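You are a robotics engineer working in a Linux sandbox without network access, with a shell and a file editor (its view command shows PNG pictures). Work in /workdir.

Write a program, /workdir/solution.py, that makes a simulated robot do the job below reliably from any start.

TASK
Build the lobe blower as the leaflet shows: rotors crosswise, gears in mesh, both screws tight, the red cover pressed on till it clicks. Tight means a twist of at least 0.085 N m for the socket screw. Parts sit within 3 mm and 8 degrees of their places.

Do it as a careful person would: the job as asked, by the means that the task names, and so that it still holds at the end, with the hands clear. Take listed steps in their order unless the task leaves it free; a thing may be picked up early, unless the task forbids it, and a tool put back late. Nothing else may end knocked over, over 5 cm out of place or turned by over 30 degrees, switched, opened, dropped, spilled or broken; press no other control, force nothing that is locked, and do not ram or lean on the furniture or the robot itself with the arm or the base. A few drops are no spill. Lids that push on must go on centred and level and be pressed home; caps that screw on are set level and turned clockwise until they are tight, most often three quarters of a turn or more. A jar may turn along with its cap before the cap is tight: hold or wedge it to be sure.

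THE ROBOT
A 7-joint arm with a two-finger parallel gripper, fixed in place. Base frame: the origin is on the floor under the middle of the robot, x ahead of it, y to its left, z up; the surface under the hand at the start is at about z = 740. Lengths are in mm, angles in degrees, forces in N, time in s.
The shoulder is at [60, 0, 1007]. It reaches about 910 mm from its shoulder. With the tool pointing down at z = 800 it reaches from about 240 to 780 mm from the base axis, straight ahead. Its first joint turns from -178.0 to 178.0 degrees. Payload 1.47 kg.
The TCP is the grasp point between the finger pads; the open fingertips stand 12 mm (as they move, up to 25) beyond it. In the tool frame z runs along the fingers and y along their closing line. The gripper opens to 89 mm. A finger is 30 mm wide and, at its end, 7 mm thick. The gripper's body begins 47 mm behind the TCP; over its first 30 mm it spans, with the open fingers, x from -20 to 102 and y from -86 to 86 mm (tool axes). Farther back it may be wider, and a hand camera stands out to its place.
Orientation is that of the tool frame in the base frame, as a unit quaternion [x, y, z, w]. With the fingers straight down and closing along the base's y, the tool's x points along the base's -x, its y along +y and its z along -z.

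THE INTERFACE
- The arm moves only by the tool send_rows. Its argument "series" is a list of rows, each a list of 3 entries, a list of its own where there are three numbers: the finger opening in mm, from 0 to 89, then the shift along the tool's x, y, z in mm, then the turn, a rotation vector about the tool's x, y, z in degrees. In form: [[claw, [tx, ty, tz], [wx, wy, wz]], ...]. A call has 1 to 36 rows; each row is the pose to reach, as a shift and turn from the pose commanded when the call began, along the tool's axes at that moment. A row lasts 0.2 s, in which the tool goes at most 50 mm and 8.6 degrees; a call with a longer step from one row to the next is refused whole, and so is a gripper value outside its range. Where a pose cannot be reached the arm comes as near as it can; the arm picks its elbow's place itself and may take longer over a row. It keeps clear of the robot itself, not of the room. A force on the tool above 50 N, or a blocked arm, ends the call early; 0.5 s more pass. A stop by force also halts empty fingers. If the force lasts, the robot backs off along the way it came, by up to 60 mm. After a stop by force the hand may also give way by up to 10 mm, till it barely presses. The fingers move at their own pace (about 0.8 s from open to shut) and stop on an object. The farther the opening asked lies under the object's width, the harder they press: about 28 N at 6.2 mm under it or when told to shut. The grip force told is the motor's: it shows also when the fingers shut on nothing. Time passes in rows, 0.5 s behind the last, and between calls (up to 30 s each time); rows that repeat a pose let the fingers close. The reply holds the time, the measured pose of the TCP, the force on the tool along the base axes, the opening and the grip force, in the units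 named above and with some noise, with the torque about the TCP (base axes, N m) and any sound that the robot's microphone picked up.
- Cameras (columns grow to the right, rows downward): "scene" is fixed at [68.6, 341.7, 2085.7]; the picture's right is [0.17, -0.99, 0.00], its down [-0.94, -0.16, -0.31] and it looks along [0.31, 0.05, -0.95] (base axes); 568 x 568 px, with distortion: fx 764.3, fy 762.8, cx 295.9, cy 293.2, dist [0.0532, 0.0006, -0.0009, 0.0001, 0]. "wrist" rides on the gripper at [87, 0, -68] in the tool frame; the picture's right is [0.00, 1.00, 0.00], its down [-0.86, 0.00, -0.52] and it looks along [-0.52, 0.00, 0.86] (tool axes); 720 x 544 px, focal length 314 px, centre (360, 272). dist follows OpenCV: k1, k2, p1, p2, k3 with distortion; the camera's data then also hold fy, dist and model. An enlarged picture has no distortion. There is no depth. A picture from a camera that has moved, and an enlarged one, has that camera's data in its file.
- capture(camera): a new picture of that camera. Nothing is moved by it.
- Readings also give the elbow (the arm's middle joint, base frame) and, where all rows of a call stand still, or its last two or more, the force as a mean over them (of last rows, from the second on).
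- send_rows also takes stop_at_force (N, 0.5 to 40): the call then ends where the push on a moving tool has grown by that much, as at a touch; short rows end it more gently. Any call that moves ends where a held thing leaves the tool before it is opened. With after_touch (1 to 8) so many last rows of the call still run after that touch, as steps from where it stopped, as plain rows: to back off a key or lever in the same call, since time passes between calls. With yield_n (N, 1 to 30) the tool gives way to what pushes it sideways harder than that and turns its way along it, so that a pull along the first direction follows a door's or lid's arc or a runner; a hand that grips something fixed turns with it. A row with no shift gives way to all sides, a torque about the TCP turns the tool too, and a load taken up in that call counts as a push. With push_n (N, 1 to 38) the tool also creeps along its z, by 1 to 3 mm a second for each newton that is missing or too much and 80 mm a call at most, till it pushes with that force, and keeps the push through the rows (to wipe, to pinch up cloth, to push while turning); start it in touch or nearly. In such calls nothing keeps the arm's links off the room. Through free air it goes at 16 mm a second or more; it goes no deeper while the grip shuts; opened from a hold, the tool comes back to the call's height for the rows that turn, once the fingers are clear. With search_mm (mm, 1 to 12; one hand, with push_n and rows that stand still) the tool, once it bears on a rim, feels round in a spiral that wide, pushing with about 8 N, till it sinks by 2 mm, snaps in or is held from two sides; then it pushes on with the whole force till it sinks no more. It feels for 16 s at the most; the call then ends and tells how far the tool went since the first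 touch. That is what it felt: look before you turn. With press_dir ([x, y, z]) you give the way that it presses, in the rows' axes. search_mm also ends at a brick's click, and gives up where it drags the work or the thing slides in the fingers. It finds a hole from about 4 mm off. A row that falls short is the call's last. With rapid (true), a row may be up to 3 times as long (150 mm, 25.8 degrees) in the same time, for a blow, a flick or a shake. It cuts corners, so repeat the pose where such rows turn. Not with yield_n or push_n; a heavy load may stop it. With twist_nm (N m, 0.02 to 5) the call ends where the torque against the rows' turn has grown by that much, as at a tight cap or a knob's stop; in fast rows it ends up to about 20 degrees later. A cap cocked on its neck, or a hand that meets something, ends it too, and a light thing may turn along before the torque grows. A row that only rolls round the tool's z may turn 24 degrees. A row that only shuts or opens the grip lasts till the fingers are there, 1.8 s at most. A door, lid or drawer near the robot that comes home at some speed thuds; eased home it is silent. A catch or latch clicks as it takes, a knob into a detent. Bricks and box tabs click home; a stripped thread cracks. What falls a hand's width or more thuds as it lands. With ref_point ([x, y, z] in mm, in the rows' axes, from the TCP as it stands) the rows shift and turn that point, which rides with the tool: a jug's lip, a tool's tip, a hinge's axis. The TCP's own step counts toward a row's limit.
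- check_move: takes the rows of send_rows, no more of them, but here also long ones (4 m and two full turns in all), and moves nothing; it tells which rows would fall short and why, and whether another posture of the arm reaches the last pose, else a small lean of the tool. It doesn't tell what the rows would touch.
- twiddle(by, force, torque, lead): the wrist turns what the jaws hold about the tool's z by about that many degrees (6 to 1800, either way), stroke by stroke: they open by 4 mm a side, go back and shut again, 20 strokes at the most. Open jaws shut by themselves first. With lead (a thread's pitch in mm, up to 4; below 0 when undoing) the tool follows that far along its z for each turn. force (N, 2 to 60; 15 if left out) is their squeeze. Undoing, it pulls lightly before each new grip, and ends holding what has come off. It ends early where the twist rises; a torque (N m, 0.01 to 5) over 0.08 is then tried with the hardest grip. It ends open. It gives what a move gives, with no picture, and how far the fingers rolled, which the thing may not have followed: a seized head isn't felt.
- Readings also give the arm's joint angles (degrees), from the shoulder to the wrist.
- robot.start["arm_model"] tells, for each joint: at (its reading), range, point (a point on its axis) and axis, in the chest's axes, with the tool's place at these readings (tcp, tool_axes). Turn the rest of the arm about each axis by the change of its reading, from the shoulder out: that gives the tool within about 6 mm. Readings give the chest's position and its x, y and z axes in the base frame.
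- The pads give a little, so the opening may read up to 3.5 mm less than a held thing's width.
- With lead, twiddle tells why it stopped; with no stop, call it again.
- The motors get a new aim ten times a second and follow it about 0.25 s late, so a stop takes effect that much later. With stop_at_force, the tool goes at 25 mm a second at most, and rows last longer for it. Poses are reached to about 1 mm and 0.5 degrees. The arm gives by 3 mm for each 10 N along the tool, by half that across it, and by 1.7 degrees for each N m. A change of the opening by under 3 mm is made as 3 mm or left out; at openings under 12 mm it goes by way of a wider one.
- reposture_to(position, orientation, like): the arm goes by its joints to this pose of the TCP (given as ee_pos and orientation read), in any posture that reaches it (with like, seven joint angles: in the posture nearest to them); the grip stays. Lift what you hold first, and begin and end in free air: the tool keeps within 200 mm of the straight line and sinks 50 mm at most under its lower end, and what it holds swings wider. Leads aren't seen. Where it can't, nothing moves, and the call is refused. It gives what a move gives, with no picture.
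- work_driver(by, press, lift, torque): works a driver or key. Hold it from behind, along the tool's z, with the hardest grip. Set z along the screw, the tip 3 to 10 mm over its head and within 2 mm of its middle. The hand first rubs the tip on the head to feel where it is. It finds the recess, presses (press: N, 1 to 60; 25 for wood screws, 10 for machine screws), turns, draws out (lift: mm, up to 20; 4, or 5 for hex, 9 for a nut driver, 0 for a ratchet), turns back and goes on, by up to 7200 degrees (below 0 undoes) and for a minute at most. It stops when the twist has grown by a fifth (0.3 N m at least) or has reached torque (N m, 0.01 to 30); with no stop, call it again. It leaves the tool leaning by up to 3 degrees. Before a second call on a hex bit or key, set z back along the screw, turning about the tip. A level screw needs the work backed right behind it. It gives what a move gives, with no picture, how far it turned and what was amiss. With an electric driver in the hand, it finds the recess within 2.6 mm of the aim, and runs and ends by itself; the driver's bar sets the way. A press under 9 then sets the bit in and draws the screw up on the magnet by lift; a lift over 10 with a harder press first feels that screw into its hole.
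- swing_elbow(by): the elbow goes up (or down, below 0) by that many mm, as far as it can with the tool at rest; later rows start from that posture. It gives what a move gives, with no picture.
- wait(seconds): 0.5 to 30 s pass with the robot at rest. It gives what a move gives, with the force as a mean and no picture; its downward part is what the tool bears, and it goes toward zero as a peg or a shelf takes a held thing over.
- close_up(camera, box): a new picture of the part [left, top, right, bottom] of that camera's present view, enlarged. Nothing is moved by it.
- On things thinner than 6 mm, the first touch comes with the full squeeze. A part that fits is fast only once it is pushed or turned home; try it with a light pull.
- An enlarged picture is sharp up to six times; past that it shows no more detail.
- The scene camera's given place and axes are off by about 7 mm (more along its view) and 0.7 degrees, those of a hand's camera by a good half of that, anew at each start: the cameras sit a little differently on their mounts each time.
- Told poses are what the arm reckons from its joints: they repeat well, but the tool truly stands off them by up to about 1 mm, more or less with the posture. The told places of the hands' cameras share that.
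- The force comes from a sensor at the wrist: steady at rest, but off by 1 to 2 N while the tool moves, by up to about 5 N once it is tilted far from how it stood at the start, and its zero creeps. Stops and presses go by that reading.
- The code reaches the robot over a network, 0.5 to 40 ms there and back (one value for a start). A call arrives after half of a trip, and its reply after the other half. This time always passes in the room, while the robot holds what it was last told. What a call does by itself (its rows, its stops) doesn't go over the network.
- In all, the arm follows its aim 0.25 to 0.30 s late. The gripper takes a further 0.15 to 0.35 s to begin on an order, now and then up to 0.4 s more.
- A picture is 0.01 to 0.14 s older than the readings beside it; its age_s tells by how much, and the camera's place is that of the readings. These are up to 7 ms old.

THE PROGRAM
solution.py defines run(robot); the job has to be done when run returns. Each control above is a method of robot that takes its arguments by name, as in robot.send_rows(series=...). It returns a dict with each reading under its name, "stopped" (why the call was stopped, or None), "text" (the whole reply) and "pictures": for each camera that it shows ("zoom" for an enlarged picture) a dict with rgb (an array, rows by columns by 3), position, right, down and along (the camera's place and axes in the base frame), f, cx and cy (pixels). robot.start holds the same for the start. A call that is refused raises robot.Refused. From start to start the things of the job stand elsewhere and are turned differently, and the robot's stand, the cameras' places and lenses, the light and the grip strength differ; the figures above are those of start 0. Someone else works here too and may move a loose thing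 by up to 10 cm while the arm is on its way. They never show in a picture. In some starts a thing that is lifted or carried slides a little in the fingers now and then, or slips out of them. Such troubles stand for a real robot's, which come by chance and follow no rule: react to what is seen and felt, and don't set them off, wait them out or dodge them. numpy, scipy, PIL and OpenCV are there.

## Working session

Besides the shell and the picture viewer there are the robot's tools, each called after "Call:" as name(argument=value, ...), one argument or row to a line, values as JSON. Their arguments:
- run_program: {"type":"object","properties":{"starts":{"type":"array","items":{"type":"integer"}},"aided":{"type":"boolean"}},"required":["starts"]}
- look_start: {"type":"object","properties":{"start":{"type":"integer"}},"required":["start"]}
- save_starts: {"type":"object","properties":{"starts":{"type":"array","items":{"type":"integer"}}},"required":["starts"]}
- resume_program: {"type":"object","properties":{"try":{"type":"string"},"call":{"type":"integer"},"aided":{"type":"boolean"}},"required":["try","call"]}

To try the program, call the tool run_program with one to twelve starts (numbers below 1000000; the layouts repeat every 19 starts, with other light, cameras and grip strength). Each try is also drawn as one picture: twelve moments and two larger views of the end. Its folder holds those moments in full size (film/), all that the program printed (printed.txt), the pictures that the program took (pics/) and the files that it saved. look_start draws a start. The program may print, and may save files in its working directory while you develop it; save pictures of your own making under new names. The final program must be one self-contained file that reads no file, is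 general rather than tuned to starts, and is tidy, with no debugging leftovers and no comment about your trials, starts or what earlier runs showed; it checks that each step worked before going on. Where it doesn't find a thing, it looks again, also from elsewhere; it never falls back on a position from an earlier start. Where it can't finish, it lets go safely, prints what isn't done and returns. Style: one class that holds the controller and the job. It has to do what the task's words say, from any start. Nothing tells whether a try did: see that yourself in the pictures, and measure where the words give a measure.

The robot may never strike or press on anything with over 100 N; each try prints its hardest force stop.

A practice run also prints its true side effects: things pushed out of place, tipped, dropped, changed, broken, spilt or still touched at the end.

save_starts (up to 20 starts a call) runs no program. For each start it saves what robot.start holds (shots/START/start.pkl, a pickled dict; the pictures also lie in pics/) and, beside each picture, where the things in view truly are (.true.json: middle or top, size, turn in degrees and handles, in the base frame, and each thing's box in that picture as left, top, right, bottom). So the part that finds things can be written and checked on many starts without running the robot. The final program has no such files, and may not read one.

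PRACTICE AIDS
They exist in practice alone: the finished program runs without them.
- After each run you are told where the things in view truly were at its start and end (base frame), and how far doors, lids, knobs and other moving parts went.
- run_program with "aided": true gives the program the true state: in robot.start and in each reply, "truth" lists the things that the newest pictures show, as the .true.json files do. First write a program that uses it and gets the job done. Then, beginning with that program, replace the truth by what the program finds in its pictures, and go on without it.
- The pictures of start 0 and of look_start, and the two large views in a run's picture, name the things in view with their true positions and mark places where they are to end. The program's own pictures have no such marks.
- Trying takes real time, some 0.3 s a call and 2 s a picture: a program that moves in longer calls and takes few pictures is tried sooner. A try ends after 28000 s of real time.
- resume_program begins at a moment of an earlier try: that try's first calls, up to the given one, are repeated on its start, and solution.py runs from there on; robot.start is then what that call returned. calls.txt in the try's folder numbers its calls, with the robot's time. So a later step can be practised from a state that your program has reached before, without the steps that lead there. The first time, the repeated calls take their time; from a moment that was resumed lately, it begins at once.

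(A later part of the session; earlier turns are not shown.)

```bash
cd /workdir; cat src/a_geom.py src/b_models.py
```

```text
"""Builds the lobe blower with the arm, its wrist camera and its force sensor.

Lengths are in mm, angles in degrees and forces in N. Poses are 4 x 4 matrices in the robot's base
frame. A part's own frame lies in the middle of its foot, with z up and x along its length.
"""
import re
from functools import lru_cache
from itertools import islice, product
from types import SimpleNamespace

import cv2
import numpy as np
from numpy.linalg import inv, norm
from scipy.ndimage import gaussian_filter1d
from scipy.optimize import least_squares
from scipy.spatial import cKDTree
from scipy.spatial.transform import Rotation

# ------------------------------------------------------------------------------------ poses

UP = np.array([0.0, 0.0, 1.0])
CRUISE = 105.0  # the hand and its load travel this high over the bench, above every loose part


def frame(shift=(0, 0, 0), turn=(0, 0, 0)):
    """The pose with this place and this rotation vector."""
    pose = np.eye(4)
    pose[:3, :3] = cv2.Rodrigues(np.radians(np.array(turn, float)))[0]
    pose[:3, 3] = shift
    return pose


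def flat(x=0.0, y=0.0, z=0.0, yaw=0.0):
    return frame((x, y, z), (0, 0, yaw))


def shifted(pose, by):
    pose = pose.copy()
    pose[:3, 3] += by
    return pose


def moved(pose, points):
    return np.asarray(points, float) @ pose[:3, :3].T + pose[:3, 3]


def turn_of(pose):
    return Rotation.from_matrix(pose[:3, :3]).as_rotvec(degrees=True)


def yaw_of(pose):
    return np.degrees(np.arctan2(pose[1, 0], pose[0, 0]))


def tilt_of(pose):
    return np.degrees(np.arccos(np.clip(pose[2, 2], -1, 1)))


def wrap(angle, period=360):
    return (angle + period / 2) % period - period / 2


def unit(vectors):
    return vectors / np.maximum(norm(vectors, axis=-1, keepdims=True), 1e-9)


def heading(angle):
    return np.array([np.cos(np.radians(angle)), np.sin(np.radians(angle)), 0.0])


def apart(first, second):
    """Distance and angle between two poses."""
    step = inv(first) @ second
    return norm(step[:3, 3]), norm(turn_of(step))


def offset_of(pose, origin):
    """Shift (mm) and turn (rad) from one pose to another, in base axes."""
    return np.r_[pose[:3, 3] - origin[:3, 3], np.radians(turn_of(pose @ inv(origin)))]


def with_offset(pose, offset):
    turned = frame(turn=np.degrees(offset[3:])) @ pose
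    turned[:3, 3] = pose[:3, 3] + offset[:3]
    return turned


def between(first, second, share):
    step = inv(first) @ second
    return first @ frame(step[:3, 3] * share, turn_of(step) * share)


# -------------------------------------------------------------------------------------- arm

SHOULDER = np.array([60.0, 0.0, 1007.0])
UPPER_ARM, FOREARM = 297.67, 351.16
FINGERS_DOWN = frame(turn=(180, 0, 0))
EYE = frame((86.5, 0, -67.9)) @ frame(turn=(0, -31.1, 0)) @ flat(yaw=90)


def posture(tool):
    """Joint angles, elbow and wrist for a tool pose with the elbow up; None if it is out of reach."""
    x, z = tool[:3, 0], tool[:3, 2]
    flange = tool[:3, 3] - 246.8 * z - SHOULDER
    forearm = unit(flange * (1, 1, 0))
    for _ in range(10):
        offset = unit(forearm - z * (forearm @ z))
        wrist = flange - 76 * offset
        span = np.clip(norm(wrist), 100, UPPER_ARM + FOREARM - 0.01)
        aim = np.degrees(np.arctan2(np.hypot(*wrist[:2]), wrist[2]))
        excess = UPPER_ARM ** 2 - FOREARM ** 2
        upper = aim - np.degrees(np.arccos((span ** 2 + excess) / (2 * UPPER_ARM * span)))
        lower = aim + np.degrees(np.arccos((span ** 2 - excess) / (2 * FOREARM * span))) + 12.75
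        swivel = np.degrees(np.arctan2(wrist[1], wrist[0]))
        out = heading(swivel)
        forearm = out * np.sin(np.radians(lower)) + UP * np.cos(np.radians(lower))
    side = np.array([-out[1], out[0], 0])
    joints = np.array([
        swivel, upper - 10.16, 0, lower - upper + 10.16,
        np.degrees(np.arctan2(z @ side, z @ np.cross(side, forearm))),
        np.degrees(np.arccos(np.clip(forearm @ z, -1, 1))),
        np.degrees(np.arctan2(-offset @ tool[:3, 1], offset @ x))])
    if (not 150 < norm(wrist) < UPPER_ARM + FOREARM - 6 or abs(swivel) > 108 or joints[3] > 177
            or abs(joints[4]) > 110 or not 14 < joints[5] < 150 or abs(joints[6]) > 158
            or offset @ unit(forearm - z * (forearm @ z)) < 0.9999):
        return None
    elbow = UPPER_ARM * (out * np.sin(np.radians(upper)) + UP * np.cos(np.radians(upper)))
    return SimpleNamespace(joints=joints, elbow=SHOULDER + elbow, wrist=SHOULDER + wrist)


def compliance(tool):
    """How far the TCP shifts (mm) and turns (rad) for each N and N mm on it, in base axes."""
    give = np.diag([0, 0, 0.13, 0, 0, 0])
    for pivot, softness in ((SHOULDER, 1.95e-6), (moved(tool, (0, 0, -246.8)), 4.2e-6)):
        lever = np.r_[np.cross(np.eye(3), tool[:3, 3] - pivot).T, np.eye(3)]
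        give = give + softness * lever @ lever.T
    return give


def polar(tool):
    """A tool pose as azimuth, radius, height, spin and two angles of lean, seen from the shoulder."""
    x, y = tool[:2, 3] - SHOULDER[:2]
    azimuth = np.degrees(np.arctan2(y, x))
    local = flat(yaw=-azimuth) @ tool @ FINGERS_DOWN
    lean = unit(np.cross(UP, local[:3, 2])) * tilt_of(local)
    spin = yaw_of(frame(turn=-lean) @ local)
    return np.array([azimuth, np.hypot(x, y), tool[2, 3], spin, lean[0], lean[1]])


def from_polar(azimuth, radius, height, spin, lean_x=0.0, lean_y=0.0):
    return (flat(*SHOULDER[:2], 0, azimuth) @ frame((radius, 0, height), (lean_x, lean_y, 0))
            @ flat(yaw=spin) @ FINGERS_DOWN)


# ----------------------------------------------------------------------------------- solids


def block(half_x, half_y, radius, low, high, x=0.0, y=0.0):
    """An upright prism whose outline is a rectangle with round corners."""
    return (x, y, half_x, half_y, radius, low, high)


def disc(radius, low, high, x=0.0, y=0.0):
    return block(radius, radius, radius, low, high, x, y)


def gap(points, solids):
    """Distance of each point from the nearest solid, negative inside."""
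    x, y, half_x, half_y, radius, low, high = np.asarray(solids, float).T
    along = abs(points[..., :1] - x) - half_x + radius
    across = abs(points[..., 1:2] - y) - half_y + radius
    side = (np.hypot(np.maximum(along, 0), np.maximum(across, 0))
            + np.minimum(np.maximum(along, across), 0) - radius)
    end = np.maximum(low - points[..., 2:], points[..., 2:] - high)
    outside = np.hypot(np.maximum(side, 0), np.maximum(end, 0))
    return (outside + np.minimum(np.maximum(side, end), 0)).min(-1)


def outline(solid, step=4.0, arc=9):
    """Points and outward normals round a prism, counter-clockwise."""
    x, y, half_x, half_y, radius = solid[:5]
    points, normals = [], []
    for quarter, (a, b) in enumerate([(half_x, half_y), (half_y, half_x)] * 2):
        count = int(2 * (b - radius) / step)
        run = ((np.arange(count) + 0.5) / max(count, 1) * 2 - 1) * (b - radius)
        angles = np.r_[np.zeros(count), (np.arange(arc) + 0.5) / arc * np.pi / 2]
        normal = np.c_[np.cos(angles), np.sin(angles), 0 * angles]
        inner = np.c_[np.full(count + arc, a - radius), np.r_[run, np.full(arc, b - radius)], 0 * angles]
        points.append(moved(flat(x, y, 0, 90 * quarter), inner + radius * normal))
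        normals.append(moved(flat(yaw=90 * quarter), normal))
    return np.vstack(points), np.vstack(normals)


def skin(solids, step=5.0):
    """Points on the sides and tops of some solids."""
    points = []
    for solid in solids:
        x, y, half_x, half_y, radius, low, high = solid
        rim = outline(solid, step, 2 + int(radius / step))[0]
        points += [rim + z * UP for z in np.linspace(low, high, 2 + int((high - low) / step / 1.5))]
        top = np.array(list(product(x + np.arange(step - half_x, half_x, step * 1.5),
                                    y + np.arange(step - half_y, half_y, step * 1.5), [high])))
        if len(top):
            points.append(top[gap(top, [solid]) < 0.01])
    return np.vstack(points)


def fingertip(opening):
    """How far the fingertips stand beyond the TCP."""
    return np.sqrt(55 ** 2 - (opening / 2 - 9) ** 2) - 29.9


@lru_cache(maxsize=None)
def hand(opening):
    """The fingers, and with some room to spare their links, the body and the camera, in tool axes."""
    tip, half = fingertip(opening), opening / 2
    reach = np.interp(opening, [8, 22, 58, 89], [53, 59, 72, 82]) + 6
    height = np.interp(opening, [8, 22, 58, 89], [-38, -42, -53, -66]) + 8
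    solids = []
    for side in (-1, 1):
        for half_x, inner, outer, low, high in (
                (15.5, half, half + 7, tip - 39, tip),
                (7.5, half + 7, half + 14, tip - 45, tip - 8),
                (16, half, half + 21, -70, tip - 37),
                (16, half, (half + 21 + reach) / 2, -80, (tip - 37 + height) / 2),
                (16, half, reach, -95, height)):
            solids.append(block(half_x, (outer - inner) / 2, 0.5, low, high, 0, side * (inner + outer) / 2))
    return np.array(solids + [
        block(28, 53, 5, -100, -43), block(41, 54, 10, -155, -95), block(17, 30, 3, -123, -77, -46),
        block(22, 19, 3, -103, -61, 88), block(38, 19, 3, -132, -90, 55), disc(52, -290, -150)])


def corners(solids):
    x, y, half_x, half_y, _, low, high = np.asarray(solids, float).T
    return np.stack([np.c_[x + a * half_x, y + b * half_y, z]
                     for a, b, z in product((-1, 1), (-1, 1), (low, high))], 1)


# ------------------------------------------------------------------------------------ parts

# Weights on the logarithms of red, green and blue that rise by about one from outside an edge to
# inside it. ANY takes an edge of any colour.
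RED, BLUE, TEAL = (1.6, -1.6, 0), (-1.3, 0, 1.3), (-3, 3, 0)
BRASS, GREY, DARK, ANY = (0.5, 3, -3.5), (-4, 0, 4), (-0.6, -0.6, -0.6), (0, 0, 0)
ORANGE, NOT_RED, NOT_TEAL = (1.2, 0, -1.2), (-1.6, 1.6, 0), (3, -3, 0)

PITCH = 16.0
DOWEL_HOLES = ((-53, 15), (53, -15))
SCREW_HOLES = ((-53, -15), (53, 15))
AXES = ((-PITCH, 0), (PITCH, 0))


def wall(solid, colour, chamfer=0.5, shape=None):
    """An outer wall, which shows an edge wherever it stands against what lies behind it."""
    points, normals = shape or outline(solid)
    return SimpleNamespace(points=points, normals=normals, low=solid[5], high=solid[6], chamfer=chamfer,
                           colour=colour)


def mark(solid, colour, shape=None):
    """An edge on the top of a solid that shows from everywhere above it."""
    points, normals = shape or outline(solid, arc=4 if solid[4] < 6 else 9)
    return SimpleNamespace(points=points + solid[6] * UP, normals=normals, colour=colour)


def holes(places, radius, height, colour=DARK):
    return [mark(disc(radius, 0, height, x, y), colour) for x, y in places]


def normals_of(points):
    return unit(np.cross(np.roll(points, -1, 0) - np.roll(points, 1, 0), UP))


def lobes():
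    """The rotor's outline: cycloids on the pitch circle, less half a millimetre."""
    roll = (np.arange(64) + 0.5) * np.pi / 32 - np.pi / 4
    outer = 20 * np.exp(1j * roll) + 4 * np.exp(5j * roll)
    inner = 12 * np.exp(1j * roll) - 4 * np.exp(-3j * roll)
    curve = np.where(np.cos(2 * roll) > 0, outer, inner)
    points = np.c_[curve.real, curve.imag, 0 * roll]
    return points - 0.5 * normals_of(points), normals_of(points)


def teeth():
    """Two points on each flank of the gear's 18 teeth."""
    points, normals = [], []
    for tooth, side, (x, y, slope) in product(range(18), (-1, 1), ((15.3, 1.2, 12), (16.5, 0.8, 28))):
        points.append(moved(flat(yaw=20 * tooth), (x, side * y, 0)))
        normals.append(heading(20 * tooth + side * (90 - slope)))
    return np.array(points), np.array(normals)


def model(solids, walls, marks=(), period=0):
    """A kind of thing; period is the turn after which it looks the same, 0 for a round one."""
    solids = np.array(solids, float)
    box = corners(solids).reshape(-1, 3)
    size = norm(np.ptp(box, axis=0))
    return SimpleNamespace(solids=solids, walls=walls, marks=list(marks), period=period, size=size,
                           height=box[:, 2].max(), points=skin(solids, np.clip(size / 50, 3, 10)))


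def rack(half_x, half_y, height):
    body, flange = block(half_x, half_y, 0.5, 0, height), block(half_x + 10, half_y, 0.5, 0, 6)
    return model([body, flange], [wall(body, GREY, 0), wall(flange, GREY, 0)], period=180)


def models():
    slab, pad = block(80, 50, 10, 0, 25), block(64.7, 28.7, 9, 0, 25)
    casing, plate, boss = block(65, 29, 9, 0, 37), block(65, 29, 9, 0, 10), block(35.5, 19.5, 19.5, 10, 18)
    bearing, dowel, cover = disc(11, 0, 15), disc(4, 0, 72), block(39, 23, 23, 0, 38)
    shank, head, hub = disc(3, 0, 55), disc(5, 55, 61), disc(10, 9, 17)
    lobe, shaft = disc(11.5, 11.5, 47.5, 12), disc(5, 47.5, 72)
    bit, sleeve, handle = disc(2.7, 0, 81), disc(5.5, 81, 100), block(36.5, 7, 4.1, 100, 114)
    card = block(215, 162, 1, -2, 0)
    return {
        "base": model(
            [slab, block(8, 71, 1, 4, 21)], [wall(slab, TEAL, 0.7)],
            [mark(pad, NOT_TEAL)] + holes(AXES, 11.22, 24.45) + holes(DOWEL_HOLES, 4.2, 24.45)
            + holes(SCREW_HOLES, 3.2, 24.45), 180),
        "bearing": model(
            [bearing], [wall(bearing, ANY, 0.8)], holes([(0, 0)], 9.15, 14.8, RED) + holes([(0, 0)], 7.15, 14.8, NOT_RED)),
        "dowel": model([dowel], [wall(dowel, ANY, 1.2)], holes([(0, 0)], 2.8, 72, ANY)),
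        "casing": model([casing], [wall(casing, BLUE, 0.7)], holes(DOWEL_HOLES + SCREW_HOLES, 4.3, 36.5), 180),
        "rotor": model(
            [lobe, disc(11.5, 11.5, 47.5, -12), block(12, 7.5, 0.5, 11.5, 47.5), disc(5, 0, 91)],
            [wall(lobe, DARK, 0.5, lobes()), wall(shaft, ANY, 0), wall(block(4.9, 3.5, 1.8, 74, 91), ANY, 1)], period=180),
        "head plate": model(
            [plate, boss], [wall(plate, GREY, 0.7)], holes(DOWEL_HOLES, 4.3, 9.5) + holes(SCREW_HOLES, 3.4, 9.5), 180),
        "screw": model([shank, head], [wall(shank, DARK, 0.5), wall(head, DARK, 0.5)]),
        "gear": model(
            [disc(17.4, 0, 9), hub], [],
            [mark(disc(17.4, 0, 9), BRASS, teeth()), mark(disc(9.8, 0, 16.8), ANY),
             mark(block(5.3, 3.75, 2, 0, 16.6), DARK, outline(block(5.3, 3.75, 2, 0, 0), 0.8, 1))], 180),
        "cover": model([cover], [wall(cover, RED, 0.7)], period=180),
        "dowel rack": rack(110, 28, 17),
        "screw rack": rack(75, 20, 32),
        "key": model([bit, sleeve, handle], [wall(bit, DARK, 0.4), wall(sleeve, ORANGE, 2), wall(handle, ORANGE, 4)], period=180),
        "leaflet": model([card], [wall(card, GREY, 0)], period=180),
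    }


MODELS = models()
```

```bash
cd /workdir; cat src/c_vision.py src/d_search.py
```

```text
# ----------------------------------------------------------------------------------- vision

LENS = SimpleNamespace(focal=313.5, centre=np.array([360.0, 272.0]), size=np.array([720.0, 544.0]))
TAN = np.array([0.14, -0.24, 5.2])


def hues(log):
    """The logarithms of red to green, of blue to green, and of green."""
    return np.stack([log[..., 0] - log[..., 1], log[..., 2] - log[..., 1], log[..., 1]], -1)


def make_view(picture, tool, hidden=()):
    """A wrist picture with the tool's pose; hidden lists the posed solids that may stand in the way."""
    log = np.log(picture["rgb"].astype(np.float32) + 20)
    colours = hues(log[::4, ::4]).reshape(-1, 3)
    tan = colours[((colours > (0.02, -0.55, 4.3)) & (colours < (0.35, -0.1, 9))).all(1)]
    return SimpleNamespace(log=log, focal=picture["f"], centre=np.array([picture["cx"], picture["cy"]]) - 0.5,
                           tool=tool, hidden=list(hidden), bench=np.median(tan, axis=0) if len(tan) > 1200 else TAN)


def project(view, camera, points):
    """Pixels of points for a camera at this pose in the points' own frame."""
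    local = (points - camera[:3, 3]) @ camera[:3, :3]
    return local[..., :2] / np.maximum(local[..., 2:], 1e-3) * view.focal + view.centre


def sample(image, pixels):
    """The picture's values at a 2-d array of pixels; NaN outside it."""
    pixels = np.clip(pixels, -9, 9999).astype(np.float32)
    return cv2.remap(image, pixels, None, cv2.INTER_LINEAR, borderMode=cv2.BORDER_CONSTANT,
                     borderValue=(np.nan,) * 4)


def wall_edges(side, eye):
    """Points, tangents and outward directions of a wall's silhouette as seen from eye."""
    points, normals, cut = side.points, side.normals, side.chamfer
    profile = [(cut, side.low), (0, side.low + cut), (0, side.high - cut), (cut, side.high)]
    faces = [(0, -1), (1, -1), (1, 0), (1, 1), (0, 1)]
    found = []
    for (inset, z), below, above in zip(profile, faces, faces[1:]):
        rim = points - inset * normals + z * UP
        first, second = (normals * out + UP * up for out, up in (below, above))
        keep = (((eye - rim) * first).sum(1) > 0) != (((eye - rim) * second).sum(1) > 0)
        found.append((rim[keep], np.cross(UP, normals[keep]), (first + second)[keep]))
    facing = ((eye - points) * normals).sum(1)
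    heights = np.linspace(side.low + cut + 1, side.high - cut - 1, 2 + int((side.high - side.low) / 3))
    for index in np.nonzero(facing * np.roll(facing, 1) < 0)[0]:
        share = facing[index] / (facing[index] - facing[index - 1])
        point = points[index] + share * (points[index - 1] - points[index])
        normal = normals[index] + share * (normals[index - 1] - normals[index])
        found.append((point + heights[:, None] * UP, np.tile(UP, (len(heights), 1)),
                      np.tile(normal, (len(heights), 1))))
    return [np.vstack(column) for column in zip(*found)]


def in_sight(points, eye, hidden, margin):
    """Which points have a free line to the eye past the posed solids."""
    free = np.ones(len(points), bool)
    ray = eye - points
    length = norm(ray, axis=1)[:, None]
    for pose, solids in hidden:
        box = moved(pose, corners(solids).reshape(-1, 3))
        middle, radius = box.mean(0), norm(box - box.mean(0), axis=1).max()
        closest = ((middle - points) * ray).sum(1)[:, None] / length
        near = free & (norm(points + ray * closest / length - middle, axis=1) < radius + margin)
        if near.any():
            steps = np.linspace(np.maximum(closest[near, 0] - radius, 0),
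                                np.clip(closest[near, 0] + radius, 0, length[near, 0] - 25), 40).T
            line = points[near, None] + (ray / length)[near, None] * steps[..., None]
            free[near] = gap(moved(inv(pose), line), solids).min(1) > margin
    return free


def edges_of(kind, pose, camera, hidden=()):
    """The edges of a thing that a camera can see: points, outward normals and colours, in its own frame."""
    shape, eye = MODELS[kind], moved(inv(pose), camera[:3, 3])
    found = [(*wall_edges(side, eye), side.colour) for side in shape.walls]
    found += [(line.points, np.cross(UP, line.normals), line.normals, line.colour)
              for line in shape.marks if eye[2] > line.points[0, 2] + 0.25 * norm(eye)]
    if not found:
        return SimpleNamespace(points=np.zeros((0, 3)), normals=np.zeros((0, 3)), colours=np.zeros((0, 3)))
    points, tangents, outward = (np.vstack([part[k] for part in found]) for k in range(3))
    colours = np.vstack([np.tile(part[3], (len(part[0]), 1)) for part in found])
    normals = unit(np.cross(tangents, eye - points))
    normals *= np.sign((normals * outward).sum(1))[:, None]
    keep = in_sight(points + 0.7 * normals, eye, [(np.eye(4), shape.solids)], -0.9)
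    keep[keep] = in_sight(moved(pose, points[keep]), camera[:3, 3], hidden, 0.6)
    return SimpleNamespace(points=points[keep], normals=normals[keep], colours=colours[keep])


def contrast(step, colours):
    """How well steps in log colour, from outside to inside, suit the edges' colours."""
    return np.where(colours.any(-1), (step * colours).sum(-1), 2.5 * norm(step, axis=-1))


def match(view, eye, kind, pose, shifts, depth):
    """How well a thing's edges suit the picture (1 at best) and what share of them it shows, at some shifts."""
    camera = view.tool @ eye
    edges = edges_of(kind, pose, camera, view.hidden)
    if len(edges.points) < 8:
        return np.zeros(len(shifts)), np.zeros(len(shifts))
    every = slice(None, None, 1 + len(edges.points) // 120)
    inside, outside = (
        sample(view.log, project(view, camera, moved(pose, (edges.points + way * edges.normals)[every])
                                 + shifts[:, None])) for way in (-depth, depth))
    score = np.clip(contrast(inside - outside, edges.colours[every]), -0.5, 1)
    return np.nan_to_num(score).mean(1), np.isfinite(score).mean(1)


def trace(view, eye, kind, pose, reach):
    """Finds each edge of a thing in the picture, up to reach mm from where the pose puts it."""
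    camera = view.tool @ eye
    edges = edges_of(kind, pose, camera, view.hidden)
    if len(edges.points) < 8:
        return None
    local = inv(pose) @ camera
    start = project(view, local, edges.points)
    across = np.cross(edges.normals, unit(local[:3, 3] - edges.points))
    along = unit(project(view, local, edges.points + 0.05 * across) - start)
    normal = np.c_[along[:, 1], -along[:, 0]]
    scale = ((project(view, local, edges.points + 0.05 * edges.normals) - start) * normal).sum(1) / 0.05
    normal, scale = normal * np.sign(scale)[:, None], np.maximum(abs(scale), 1e-3)
    span = np.ceil(min(reach * np.median(scale), 60)) + 4
    steps = np.arange(-span, span + 0.1, 0.5)
    line = start[:, None] + steps[:, None] * normal[:, None]
    profile = sum(sample(view.log, line + side * along[:, None]) for side in (-1, 0, 1)) / 3
    slope = contrast(-9 * gaussian_filter1d(profile, 2.4, axis=1, order=1, mode="nearest"), edges.colours[:, None])
    seen = np.isfinite(slope).all(1)
    if seen.sum() < 8:
        return None
    slope = np.nan_to_num(slope)
    peak = (slope[:, 1:-1] >= slope[:, :-2]) & (slope[:, 1:-1] >= slope[:, 2:])
    merit = peak * np.sqrt(np.maximum(slope[:, 1:-1], 0)) * np.exp(-(steps[1:-1] / span) ** 2)
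    best, rows = merit.argmax(1) + 1, np.arange(len(start))
    before, top, after = (slope[rows, best + k] for k in (-1, 0, 1))
    offset = steps[best] + 0.25 * (before - after) / np.minimum(before - 2 * top + after, -1e-6)
    weight = np.clip(top * 2.5, 0, 1) * (merit.max(1) > 0)
    return SimpleNamespace(view=view, points=edges.points[seen], pixels=(start + offset[:, None] * normal)[seen],
                           normals=(normal / scale[:, None])[seen], weights=weight[seen])


def misses(traced, eye, pose):
    """How far, in mm, the traced edges lie from where a pose puts them."""
    pixels = project(traced.view, inv(pose) @ traced.view.tool @ eye, traced.points)
    return ((pixels - traced.pixels) * traced.normals).sum(1)


def soften(residuals, scale):
    """Residuals whose squares sum to a loss that gives little weight to those beyond scale."""
    return np.sign(residuals) * np.sqrt(np.log1p((residuals / scale) ** 2))


def fit(views, eye, kind, pose, spread, reaches=(3, 1.5, 0.7), pivot=np.eye(4)):
    """Fits a thing's pose to its edges, and tells the share of them that agree.

    spread tells how far it may well lie from the given pose, as shifts and turns in the frame pivot of
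    the thing."""
    spread, change, traces = np.array(spread, float), np.zeros(6), []

    def posed(change):
        return pose @ pivot @ frame(*(change * spread).reshape(2, 3)) @ inv(pivot)

    for reach in reaches:
        traces = [t for t in (trace(view, eye, kind, posed(change), reach) for view in views) if t]
        if not traces:
            return pose, 0.0
        change = least_squares(lambda c: np.concatenate(
            [c] + [t.weights * soften(misses(t, eye, posed(c)), 0.3 * reach) for t in traces]), change,
            max_nfev=12).x
    agree = [(abs(misses(t, eye, posed(change))) < 0.4) & (t.weights > 0.4) for t in traces]
    return posed(change), np.concatenate(agree).mean()


def fit_eye(views, eye, pose):
    """Fits the camera's mount and the base's pose together to views of the base from several sides."""
    spread, change = np.array([5, 5, 5, 0.5, 0.5, 0.5, 20, 20, 5, 0.1, 0.1, 5]), np.zeros(12)
    poses = [fit([view], eye, "base", pose, (8, 8, 4, 0.5, 0.5, 3), (8, 5, 3, 1.5, 0.7))[0] for view in views]
    traces = [t for t in (trace(view, eye, "base", own, 0.7) for view, own in zip(views, poses)) if t]

    def posed(change):
        mount, place = (change * spread).reshape(2, 2, 3)
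        return eye @ frame(*mount), pose @ frame(*place)

    for scale in (5, 1, 0.4):
        change = least_squares(lambda c: np.concatenate(
            [c] + [t.weights * soften(misses(t, *posed(c)), scale) for t in traces]), change, max_nfev=20).x
    errors = np.concatenate([abs(misses(t, *posed(change))) for t in traces] or [[np.inf]])
    return (*posed(change), np.median(errors))


# ----------------------------------------------------------------------------------- search

# The height at which a standing thing shows its colour best, and that colour against the bench's:
# the logarithms of red to green, of blue to green, and of green.
LOOKS = {
    "bench": (0, (0, 0, 0)),
    "leaflet": (1, (-0.1, 0.2, 0.05)),
    "base": (24, (-0.42, 0.2, 0)),
    "dowel rack": (16, (-0.12, 0.19, 0.3)),
    "screw rack": (31, (-0.12, 0.19, 0.3)),
    "key": (112, (0.3, -0.25, -0.05)),
    "casing": (36, (-0.51, 0.62, -0.2)),
    "cover": (37, (0.92, 0.13, -0.7)),
    "head plate": (9, (-0.12, 0.23, 0.15)),
    "rotor": (45, (-0.12, 0.26, -0.7)),
    "gear": (8, (0.08, -0.3, -0.35)),
    "bearing": (14, (0.08, 0.19, -0.2)),
    "dowel": (60, (-0.1, 0.2, -0.1)),
    "screw": (50, (-0.12, 0.26, -1.0)),
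}
STANDS = {"leaflet": frame((0, 0, 134), (55, 0, 0)), "key": flat(z=5), "dowel": flat(z=5), "screw": flat(z=5)}
LYING = {
    "dowel": [frame((0, 36, 4), (90, 0, 0))],
    "screw": [frame((0, 30, 3), (88, 0, 0))],
    "rotor": [frame((0, 40, 11.5), (90, 0, 0))],
    "key": [frame((0, 80, 2.6), (87.6, 0, 0))],
    "bearing": [frame((0, 7.5, 11), (90, 0, 0))],
}
BENCH = ((-100, 1000), (-800, 1000))


def likeness(views, eye, kind, points):
    """How much the pictures agree, from 0 to 1, that a grid of points has the colour of a kind."""
    colour, total, weights = np.array(LOOKS[kind][1]), 0.0, 1e-13
    width = np.array([1, 1, 0]) * (0.07 + 0.3 * norm(colour[:2])) + (0, 0, 0.55)
    for view in views:
        camera = view.tool @ eye
        seen = hues(sample(view.log, project(view, camera, points))) - view.bench
        tint = np.exp(-(((seen - colour) / width) ** 2).sum(-1))
        weight = np.isfinite(tint) / ((points - camera[:3, 3]) ** 2).sum(-1) ** 2
        total, weights = total + np.nan_to_num(tint) * weight, weights + weight
    return total / weights


def stencil(kind, rest, height, step):
    """Points that should show a thing's colour and points round them that shouldn't, as it rests on the bench."""
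    if kind == "leaflet":
        card = moved(rest, list(product(np.arange(-255, 256, 10), np.arange(-155, 50, 40), [0]))).round(3)
        inside = abs(card[:, 0]) < 215
        return card[inside], np.vstack([card[~inside], card[card[:, 2] < 9] - (0, 18, 0)])
    ticks = np.arange(-MODELS[kind].size - 12, MODELS[kind].size + 12, step / 2)
    plane = np.stack(np.meshgrid(ticks, ticks, [height]), -1)[:, :, 0]
    inside = gap(moved(inv(rest), plane), MODELS[kind].solids) < 0
    away = cv2.distanceTransform((~inside).astype(np.uint8), cv2.DIST_L2, 3) * step / 2
    return plane[inside], plane[(away > step) & (away < 3 * step + 3)]


def patches(views, eye, kind, rest, height, table, area):
    """Poses within an area, likeliest first, at which a patch has a kind's colour and shape.

    rest is how the thing lies on the bench, and height how far over the bench it is looked for."""
    shape = MODELS[kind]
    step = 8 if kind == "leaflet" else np.clip(shape.size / 40, 2, 5)
    grid = np.stack(np.meshgrid(*(np.arange(*span, step) for span in area), [table], indexing="ij"), -1)[:, :, 0]
    inside, ring = stencil(kind, rest, height, step)
    points = np.vstack([inside, ring])
    weights = np.r_[np.full(len(inside), 1 / len(inside)), np.full(len(ring), -1 / len(ring))]
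    layers = {z: likeness(views, eye, kind, grid + z * UP).astype(np.float32) for z in np.unique(points[:, 2])}
    half = int(norm(points[:, :2], axis=1).max() / step) + 1
    yaws = np.arange(0, max(shape.period, 1) if tilt_of(rest) < 1 else 360, np.clip(900 / shape.size, 3, 15))
    scores = np.zeros((len(yaws), *grid.shape[:2]), np.float32)
    for (score, yaw), (z, layer) in product(zip(scores, yaws), layers.items()):
        kernel, level = np.zeros((2 * half + 1, 2 * half + 1)), points[:, 2] == z
        cells = (moved(flat(yaw=yaw), points[level])[:, :2] / step).round().astype(int) + half
        np.add.at(kernel, tuple(cells.T), weights[level])
        score += cv2.filter2D(layer, -1, kernel, borderType=cv2.BORDER_REPLICATE)
    best = scores.max(0)
    peaks = np.argwhere((best == cv2.dilate(best, np.ones((9, 9)))) & (best > 0.05))
    return sorted(((best[i, j], flat(*grid[i, j], yaws[scores[:, i, j].argmax()]) @ rest) for i, j in peaks),
                  key=lambda patch: -patch[0])


def align(views, eye, kind, pose, reach, turns=(0,), step=None):
    """The pose nearby, shifted on the level and turned, at which the edges suit the pictures best, and how well."""
    step = step or reach / 5
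    ticks = np.arange(-reach, reach + step / 2, step)
    shifts = np.array(list(product(ticks, ticks, [0])))
    weights = np.array([norm((view.tool @ eye)[:3, 3] - pose[:3, 3]) ** -4 for view in views])
    best = (-1.0, pose)
    for turn in turns:
        turned = with_offset(pose, np.r_[np.zeros(5), np.radians(turn)])
        total, seen = np.tensordot(weights, [match(view, eye, kind, turned, shifts, max(0.7 * step, 0.4))
                                             for view in views], 1)
        scores = total / np.maximum(seen, 0.6 * weights.max())
        best = max(best, (scores.max(), shifted(turned, shifts[scores.argmax()])), key=lambda found: found[0])
    return best


def overlap(kind, pose, other):
    """Whether a thing at a pose would stand where another does, as seen from above."""
    first, second = moved(pose, MODELS[kind].points), moved(other.pose, MODELS[other.kind].points)
    hulls = [cv2.convexHull(points[:, :2].astype(np.float32)) for points in (first, second)]
    return cv2.intersectConvexConvex(*hulls)[0] > 0.4 * min(map(cv2.contourArea, hulls))


def candidates(views, eye, kind, table, area, others, rest=None, count=5):
    """Things of a kind that the pictures show within an area and clear of the others, best first."""
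    standing = rest is None
    rest = STANDS.get(kind, np.eye(4)) if standing else rest
    height = LOOKS[kind][0] if standing else np.median(moved(rest, MODELS[kind].points)[:, 2])
    shape, found = MODELS[kind], []
    for likely, pose in patches(views, eye, kind, rest, height, table, area):
        if len(found) >= count:
            break
        rim = moved(pose, MODELS[kind].points)
        rim = (rim[rim[:, 2] < rim[:, 2].min() + 3] * (1, 1, 0) + table * UP)[::4]
        around = np.array([rim + 45 * heading(angle) for angle in range(0, 360, 45)])
        if (any(overlap(kind, pose, other) for other in others + found)
                or likeness(views, eye, "bench", around).max(0).mean() < 0.3):
            continue
        reach = np.clip(shape.size / 15, 7, 35)
        turn = np.clip(600 / shape.size, 2, 7) * (shape.period > 0 or not standing)
        for share in (1, 0.35):
            score, pose = align(views, eye, kind, pose, reach * share, np.unique(np.arange(-2, 3) * turn * share))
        found.append(SimpleNamespace(kind=kind, pose=pose, merit=score * np.sqrt(likely), score=score, likely=likely))
    return sorted(found, key=lambda thing: -thing.merit)


def pins(views, eye, kind, rack):
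    """Dowels or screws that stand along the middle of a rack, best first."""
    length, found = MODELS[rack.kind].solids[0, 2], []
    tries = [align(views, eye, kind, rack.pose @ flat(x) @ STANDS[kind], 6) for x in np.arange(10 - length, length, 10)]
    for score, pose in sorted(tries, key=lambda attempt: -attempt[0]):
        if all(apart(pose, other.pose)[0] > 15 for other in found):
            found.append(SimpleNamespace(kind=kind, pose=pose, merit=score / 2))
    return found


def out_side(views, eye, pose):
    """1 if the base's OUT label, which has more ink than IN, lies on its +y side, else -1."""
    label = np.stack(np.meshgrid(np.arange(-9.5, 9.6, 0.25), np.arange(37, 45, 0.25), [25]), -1)[:, :, 0]
    votes = []
    for view in views:
        ink = [sample(view.log, project(view, inv(pose) @ view.tool @ eye, label * (1, side, 1)))[..., 1]
               for side in (1, -1)]
        shares = [(patch < np.percentile(patch, 85) - 0.35).mean() for patch in ink]
        votes.append(shares[0] - shares[1] if np.isfinite(ink).all() else 0)
    return 1 if np.sign(votes).sum() >= 0 else -1


# ------------------------------------------------------------------------------------- plan

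STOCK = {"leaflet": 1, "base": 1, "dowel rack": 1, "screw rack": 1, "key": 1, "dowel": 2, "screw": 2, "casing": 1,
         "cover": 1, "head plate": 1, "rotor": 2, "gear": 2, "bearing": 4}
RACKS = {"dowel": "dowel rack", "screw": "screw rack", "key": "screw rack"}
ANY_TURN, BOTH_WAYS = range(0, 360, 15), (0, 180)
LEANS = (0, 7, 14, 21, 28, 35, 42, 50)


def grasps(turns, width, low, fit_lean, places=(0,), leans=LEANS, corner=8):
    """Ways to hold a part where it is this wide, with the fingertips' lower corner this far above its foot.

    Those that lean by more than fit_lean only serve to bring the part nearer or to stand it up."""
    found = []
    for x, turn, lean in product(places, turns, sorted({side * lean for lean in leans for side in (-1, 1)})):
        slope, aside = np.radians(lean), np.clip(lean / 2, -corner, corner)
        tips = flat(x, 0, low + 15 * abs(np.sin(slope)), turn) @ frame((-aside * np.cos(slope), 0, 0), (0, lean, 0))
        found.append(SimpleNamespace(grip=inv(tips @ FINGERS_DOWN @ flat(z=-fingertip(width))), width=width,
                                     cost=abs(lean) / 2.5, fits=abs(lean) <= fit_lean, raises=False))
    return found


def lifts(width, depth, heights, leans=(42, 50, 60, 75, 90)):
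    """Ways to hold a part that lies with its y axis up, the fingertips' lower corner this deep under its axis."""
    found = []
    for height, lean, turn in product(heights, leans, BOTH_WAYS):
        tips = frame((0, -depth, height), (-lean, 0, 0)) @ flat(0, 15, 0, 90 + turn)
        found.append(SimpleNamespace(grip=inv(tips @ FINGERS_DOWN @ flat(z=-fingertip(width))), width=width,
                                     cost=(110 - lean) / 5, fits=False, raises=lean <= 50))
    return found


GRASPS = {
    "bearing": grasps(ANY_TURN, 22, 7, 7, leans=LEANS[:2]) + grasps(ANY_TURN, 22, 3, -1) + lifts(22, 9, (14,), (35, 45)) + lifts(22, 9, (22,), (90,)),
    "dowel": grasps(ANY_TURN, 8, 42, 50) + lifts(8, 2.9, (52, 66)),
    "casing": (grasps(BOTH_WAYS, 58, 12, 21) + grasps(BOTH_WAYS, 58, 6, -1, (-25, 25), LEANS[2:])
               + grasps((90, 270), 30, 23, -1, (-50, 50), (42, 50), 15)),
    "rotor": grasps(ANY_TURN, 10, 58, 35) + lifts(47, 9, (40,)) + lifts(10, 9, (80,)),
    "head plate": (grasps(BOTH_WAYS, 58, 2, 7) + grasps(BOTH_WAYS, 58, 2, -1, (-20, 20), LEANS[1:])
                   + grasps((90, 270), 71, 11, -1, corner=13)),
    "screw": grasps(ANY_TURN, 10, 52, 50) + lifts(10, 3.9, (58,)) + lifts(6, 2.6, (45,), (75, 90)),
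    "gear": grasps(ANY_TURN, 20, 10, 7, corner=11),
    "cover": grasps(BOTH_WAYS, 46, 18, 21) + grasps((90, 270), 78, 14, -1),
    "key": grasps(BOTH_WAYS, 14, 97, 50) + lifts(73, 5.8, (107,), (35, 45, 60)) + lifts(11, 4.6, (96,), (90,)),
}


def step(kind, place, foot, gates, turn=0, let_go=None, feel=6, push=7, tips=None, twist=0):
    """Where a part goes on the base, with the heights of its foot.

    gates: heights at which it has to find a hole or a pin; let_go: where the fingers leave it; feel and
    push: the forces that it may take at a gate and at the end; tips: the opening with which the
    fingertips press it home; twist: the turn that is tried when it sticks."""
    return SimpleNamespace(kind=kind, seat=flat(*place, foot, turn), drop=flat(*place, let_go or foot, turn),
                           gates=gates, feel=feel, push=push, tips=tips, twist=twist, part=None)


def plan():
    """The leaflet's steps: those before the screws, the screws, and those after them."""
    crosswise = list(zip(AXES, (0, 90)))
    return (
        [step("bearing", axis, 10, (26,), let_go=19.5, feel=13, push=15, tips=0) for axis in AXES]
        + [step("dowel", hole, 10, (25.5,), push=22, tips=0) for hole in DOWEL_HOLES]
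        + [step("casing", (0, 0), 25, (82,), push=9, twist=1)]
        + [step("rotor", axis, 13, (51, 25), turn, twist=3) for axis, turn in crosswise]
        + [step("head plate", (0, 0), 62, (104, 85, 81), push=9, twist=1)],
        [step("screw", hole, 17, (72,), let_go=22.5) for hole in SCREW_HOLES],
        [step("bearing", axis, 72, (104, 86), let_go=77, push=12, tips=13) for axis in AXES]
        + [step("gear", axis, 87, (104, 96), turn, twist=6) for axis, turn in crosswise]
        + [step("cover", (0, 0), 72, (104, 80), push=15, tips=0, twist=2)])


def nudges(twist, wide):
    """Shifts and turns to try, the smallest first, when a part doesn't find its way in."""
    turns = [flat(yaw=share * twist) for share in (1, -1, 2, -2)] if twist else []
    near = [flat(*1.1 * heading(angle)) for angle in (0, 180, 60, 240, 120, 300)]
    far = [flat(*2.2 * heading(angle)) for angle in range(0, 360, 36)] if wide else []
    return [np.eye(4)] + turns[:2] + near + turns[2:] + far


TIGHT = 150.0  # N mm; the screws need 85
KEY_SWEEP = 105.0
```

```bash
cd /workdir; cat src/e_class.py
```

```text
# ---------------------------------------------------------------------------------- the job


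class BlowerBuilder:
    """Drives the robot and builds the blower. A step that doesn't work raises RuntimeError."""

    def __init__(self, robot):
        self.robot = robot
        self.eye = EYE
        self.eye_offsets = []
        self.table = 740.0
        self.things = []
        self.base = None
        self.overview = []
        self.held = self.grip = self.width = self.fitting = None
        self.opening = 89.0
        self.clicked = False
        self.read(robot.start)
        self.aim = self.tool

    # ---------------------------------------------------------------------------- moving

    def read(self, reply):
        self.reply = reply
        self.tool = frame(reply["ee_pos"], Rotation.from_quat(reply["orientation"]).as_rotvec(degrees=True))
        self.wrench = np.r_[reply["wrist_force"], 1000 * np.array(reply["wrist_torque"])]
        self.clicked |= bool(re.search(r"heard:.*(snap|click)", reply.get("text", "")))
        if self.held:
            self.held.pose = self.tool @ self.grip
            if reply["opening"] < 0.45 * self.width or "left the tool" in (reply.get("stopped") or ""):
                part, self.held, self.aim = self.held, None, self.tool
                part.pose, part.lost = flat(*part.pose[:2, 3], self.table), True
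                raise RuntimeError(f"the {part.kind} slipped out of the fingers")

    def send(self, poses, **options):
        """Runs through tool poses, one a row; tells whether the robot stopped before their end."""
        for first in range(0, len(poses), 36):
            part = poses[first:first + 36]
            steps = [inv(self.aim) @ pose for pose in part]
            rows = [[float(self.opening), step[:3, 3].tolist(), turn_of(step).tolist()] for step in steps]
            self.read(self.robot.send_rows(series=rows, **options))
            self.aim = self.tool if self.reply["stopped"] else part[-1]
            if self.reply["stopped"]:
                return True
        return False

    def straight(self, goal, step=30.0, **options):
        distance, angle = apart(self.aim, goal)
        count = int(max(distance / step, angle / 8)) + 1
        return self.send([between(self.aim, goal, k / count) for k in range(1, count + 1)] + [goal], **options)

    def rest(self):
        """Stands still for a moment and tells the load on the tool."""
        self.send([self.aim] * 2)
        return self.wrench

    def working_point(self):
        """The foot of what is held, or else the fingertips, in tool axes."""
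        return self.grip[:3, 3] if self.held else fingertip(self.opening) * UP

    def worth_correcting(self, error):
        """An error of the tool's pose, with a tilt too small for the joints put as a shift of the working point."""
        if norm(error[3:]) > np.radians(0.7):
            return error
        return np.r_[error[:3] + np.cross(error[3:], self.tool[:3, :3] @ self.working_point()), 0, 0, 0]

    def settle(self, goal, tolerance=0.4):
        """Corrects what is left between the told pose and the goal."""
        for _ in range(5):
            error = self.worth_correcting(offset_of(self.tool, goal))
            if norm(error[:2]) < tolerance and abs(error[2]) < 2 * tolerance and not error[3:].any():
                break
            self.aim = with_offset(goal, 0.8 * error)
            self.straight(goal)

    def press(self, goal, force, tare, step=2.0):
        """Pushes straight down to goal, or till the push reaches force; tells how far short it stopped.

        The arm gives sideways and tips under load, so each step aims off by what it is about to give."""
        give, stuck = compliance(goal), 0.0
        push = np.r_[UP, np.cross(goal[:3, :3] @ self.working_point(), UP)]
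        slack = self.worth_correcting(offset_of(self.tool, self.aim) - give @ (self.wrench - tare))
        for _ in range(70):
            borne, height = self.wrench - tare, self.tool[2, 3]
            if height - goal[2, 3] < 0.3 or borne[2] > force or norm(borne[:3]) > 46:
                break
            slack += 0.6 * self.worth_correcting(offset_of(self.tool, self.aim) - give @ borne - slack)
            slack[2] = height - self.aim[2, 3] - (give @ push)[2] * borne[2]
            stride = step * (1 + 0.6 * (stuck > 0.8)) if stuck > 0.3 else min(step, height - goal[2, 3] + 0.2)
            target = shifted(goal, (height - (1 - stuck) * stride - goal[2, 3]) * UP)
            wanted = min(borne[2] + stuck * stride / give[2, 2], force + 1.5) * push
            command = with_offset(target, -give @ wanted - slack)
            if self.send([between(self.aim, command, 0.5), command, command]):
                break
            stuck = np.clip(1 - (height - self.tool[2, 3]) / stride, 0, 1)
        return self.tool[2, 3] - goal[2, 3]

    def ease(self, tare):
        """Takes the load off the tool where it stands."""
        self.straight(with_offset(self.aim, compliance(self.tool) @ (self.wrench - tare) * 0.5), 8)
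        self.straight(self.tool, 8)

    def set_opening(self, opening):
        self.opening = float(np.clip(opening, 0, 89))
        self.rest()

    def rise(self):
        """Goes straight up till the hand and its load are clear of the parts."""
        goal = self.above(self.tool, self.load())
        self.aim = self.tool
        self.straight(between(self.tool, goal, min(1, 25 / max(apart(self.tool, goal)[0], 1))), 6)
        self.straight(goal, 20)

    def repose(self, goal):
        """Goes to a pose by the joints, and so into the posture that the plans count on."""
        self.read(self.robot.reposture_to(position=goal[:3, 3].tolist(), like=posture(goal).joints.tolist(),
                                          orientation=Rotation.from_matrix(goal[:3, :3]).as_quat().tolist()))
        self.aim = goal

    def travel(self, goal):
        """Goes to a pose in free air, round all that is known."""
        route = self.route(self.tool, goal, self.load())
        if route is None:
            raise RuntimeError("there is no free way")
        if self.send(route) or apart(self.tool, goal)[0] > 15:
            raise RuntimeError("the arm was stopped on its way")
        if abs(self.reply["joint angles"][2]) > 10:
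            self.read(self.robot.swing_elbow(by=80))
        self.settle(goal, 1.5)

    # -------------------------------------------------------------------------- planning

    def load(self):
        return self.held and (self.held.kind, self.grip)

    def the(self, kind):
        return next(thing for thing in self.things if thing.kind == kind)

    def others(self, *without):
        """The things on the bench whose places are known."""
        return [thing for thing in self.things if not thing.lost and not any(thing is t for t in (self.held, *without))]

    def cloud(self, *without):
        """Points on all that stands on the bench."""
        return np.vstack([np.zeros((1, 3))] + [moved(t.pose, MODELS[t.kind].points) for t in self.others(*without)])

    def lowest(self, tool, opening, load=None):
        """Height over the bench of the lowest point of the hand and its load."""
        points = moved(tool, corners(hand(round(opening))).reshape(-1, 3))
        if load:
            points = np.vstack([points, moved(tool @ load[1], MODELS[load[0]].points)])
        return points[:, 2].min() - self.table

    def above(self, tool, load=None):
        """The pose straight above, from which the hand and its load can travel."""
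        tops = [t.pose[2, 3] + MODELS[t.kind].height + 8 - self.table for t in self.others()
                if t.kind != "leaflet" and norm(t.pose[:2, 3] - tool[:2, 3]) < 70]
        return shifted(tool, max(max([CRUISE] + tops) - self.lowest(tool, 20, load), 0) * UP)

    def room(self, tool, opening, cloud, load=None):
        """Least distance of the arm, the hand and its load from the cloud; negative out of reach."""
        arm = posture(tool)
        if arm is None:
            return -99.0
        least, local = 30.0, moved(inv(tool), cloud)
        near = local[(abs(local - (20, 0, -135)) < (120, 120, 195)).all(1)]
        if len(near):
            least = min(least, gap(near, hand(round(opening))).min())
        if load:
            local, shape = moved(inv(load[1]), local), MODELS[load[0]]
            near = local[norm(local, axis=1) < shape.size + 30]
            if len(near):
                least = min(least, gap(near, shape.solids).min())
        tall = cloud[cloud[:, 2] > min(arm.wrist[2], arm.elbow[2]) - 110]
        if len(tall):
            link = np.linspace(arm.elbow, arm.wrist, 10)
            least = min(least, norm(tall[:, None] - link, axis=2).min() - 80)
        return least

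    def berth(self, kind, pose, grip, opening, cloud):
        """The hand's room when it holds a part at a pose, and on the way straight up from there."""
        tool = pose @ inv(grip)
        top = self.above(tool, (kind, grip))
        if not posture(tool) or not posture(top) or self.lowest(tool, opening - 8) < 0.7:
            return -99.0
        least = self.room(tool, opening, cloud)
        if least < 0:
            return least
        return min(least, *(self.room(between(tool, top, share), opening, cloud) for share in (0.2, 0.5, 1)))

    def best_seat(self, kind, seat, grip, width, cloud, sweep=0, period=None):
        """Of the turns in which a part suits its seat, the handiest one and its worth; negative if none will do.

        With sweep the hand also needs room to turn clockwise that far."""
        best = (-1.0, seat)
        for turn in range(0, 360, period or (15 if sweep else MODELS[kind].period or 15)):
            poses = [seat @ flat(yaw=turn - part) for part in np.unique(np.linspace(0, sweep, 4))]
            arms = [posture(pose @ inv(grip)) for pose in poses]
            if not all(arms) or np.ptp([arm.joints[6] for arm in arms]) > 180:
                continue
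            strain = max(abs(arm.joints[6]) / 150 + abs(arm.joints[4]) / 40 + 20 / arm.joints[5] for arm in arms)
            if 9 - strain > best[0]:
                room = min(self.berth(kind, pose, grip, width + 6, cloud) for pose in poses)
                if room > 0.4:
                    best = max(best, (min(room, 4) + 5 - strain, poses[0]), key=lambda choice: choice[0])
        return best

    def route(self, start, goal, load=None):
        """Rows that lead from start to goal: straight on if that is free, else higher up and nearer in."""
        cloud, opening = self.cloud(), self.width if load else max(self.opening, self.reply["opening"])
        first, last = polar(start), polar(goal)
        ends = [self.room(pose, opening, cloud, load) for pose in (start, goal)]
        needed = min(14, min(ends) - 1) if min(ends) > -90 else 5
        floor = min(self.lowest(start, opening, load), self.lowest(goal, opening, load), CRUISE) - 8
        for radius, rise in sorted(product((900, 620, 540, 460, 380), (0, 30, 70, 120, 200)),
                                   key=lambda way: way[1] + 0.3 * (900 - way[0])):
            for keep in (1, 0):
                stations = [first, last]
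                for index, end in ((1, first), (-1, last)):
                    if rise or radius < 900:
                        over = end * (1, 1, 1, 1, keep, keep)
                        over[1:3] = min(end[1], radius), max(first[2], last[2]) + rise
                        stations.insert(index, over)
                rows = self.rows_through(stations)
                checks = [between(a, b, share) for a, b in zip(rows, rows[1:]) for share in (0.5, 1)]
                if all(map(posture, checks[3:])) and all(
                        self.lowest(pose, opening, load) > floor and self.room(pose, opening, cloud, load) > needed
                        for pose in checks[3::5] + checks[3:]):
                    return rows[1:]
        return None

    @staticmethod
    def rows_through(stations):
        rows = [from_polar(*stations[0])]
        for start, end in zip(stations, stations[1:]):
            fine = [from_polar(*values) for values in np.linspace(start, end, 9)]
            count = int(8 * max(max(d / 40, a / 8) for d, a in map(apart, fine, fine[1:]))) + 1
            rows += [from_polar(*values) for values in np.linspace(start, end, count + 1)[1:]] + fine[-1:]
        return rows

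    def choose_grasp(self, part, seats, sweep=0):
        """The grasp and opening with which a part can go to its seats, or else be stood or laid in a handier place."""
        cloud = self.cloud(part)
        near = cloud[norm(cloud[:, :2] - part.pose[:2, 3], axis=1) < 400]
        options = []
        for index, grasp in enumerate(GRASPS[part.kind]):
            tool = part.pose @ inv(grasp.grip)
            if posture(tool) and tool[2, 2] < -0.5:
                options.append((grasp.cost + abs(polar(tool)[3] - polar(self.tool)[3]) / 150
                                + abs(posture(tool).joints[6]) / 150 + 4 * part.failed.count(index), index, grasp))
        for aim in ("seat", "stand", "lay"):
            best, spots = (np.inf,), [] if aim == "seat" else self.spots(part, aim == "lay")
            for cost, index, grasp in sorted(options, key=lambda option: option[0]):
                if cost > best[0] - 2 or aim == "seat" and not grasp.fits:
                    continue
                for opening in (min(grasp.width + 16, 89), grasp.width + 8):
                    room = self.berth(part.kind, part.pose, grasp.grip, opening, near)
                    if room > 6:
                        break
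                cost += 2 * (10 - min(room, 10)) + (opening < grasp.width + 9)
                if room < 0.8 or cost > best[0] - 2:
                    continue
                if aim == "seat":
                    worth = min(self.best_seat(part.kind, seat, grasp.grip, grasp.width, cloud, sweep)[0]
                                for seat in seats)
                else:
                    worth = -1 if self.parking(part, spots, grasp.grip, grasp.width) is None else 7
                if worth > 0 and cost + 9 - worth < best[0]:
                    best = (cost + 9 - worth, index, opening)
            if len(best) > 1:
                return best[1:]
        raise RuntimeError(f"there is no way to take the {part.kind}")

    def spots(self, part, lying=False):
        """Poses in which a part may be put down: in its rack, or on a free stretch of the bench within easy reach."""
        if part.kind in RACKS and not lying:
            return [part.home]
        if lying and part.kind not in LYING:
            return []
        rest = LYING[part.kind][0] if lying else np.eye(4)
        grid = [flat(*from_polar(azimuth, radius, self.table, 0)[:3, 3], azimuth)
                for azimuth in range(-90, 91, 4) for radius in range(340, 521 if lying else 641, 25)]
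        places = np.array(grid)[:, :3, 3]
        radius = norm(moved(rest, MODELS[part.kind].points)[:, :2], axis=1).max()
        around = np.array([places + (radius + 25) * heading(angle) for angle in range(0, 360, 30)])
        on_bench = np.sort(likeness(self.overview, self.eye, "bench", around), axis=0)[2] > 0.4
        cloud = self.cloud(part)
        space = cKDTree(cloud[:, :2]).query(places[:, :2])[0] - radius
        order = np.argsort(norm(places - part.pose[:3, 3], axis=1) / 15 - np.minimum(space, 60))
        spots = [grid[k] for k in order if on_bench[k] and space[k] > 8]
        if not lying:
            return spots[:12]
        raising = [grasp for grasp in GRASPS[part.kind] if grasp.raises]
        spots = (spot @ flat(yaw=turn) @ rest for spot in spots[:40] for turn in BOTH_WAYS)
        return list(islice((spot for spot in spots if any(
            self.berth(part.kind, spot, grasp.grip, grasp.width + 10, cloud) > 6 for grasp in raising)), 8))

    def parking(self, part, spots, grip, width):
        """The first of these spots, turned as suits the hand, at which a part that is so held can be put down."""
        cloud = self.cloud(part)
        for spot in spots:
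            for period in (360,) if tilt_of(spot) > 45 else (360, 180) if part.kind == "key" else (15,):
                worth, pose = self.best_seat(part.kind, spot, grip, width, cloud, period=period)
                if worth > 0:
                    return pose
        return None
```

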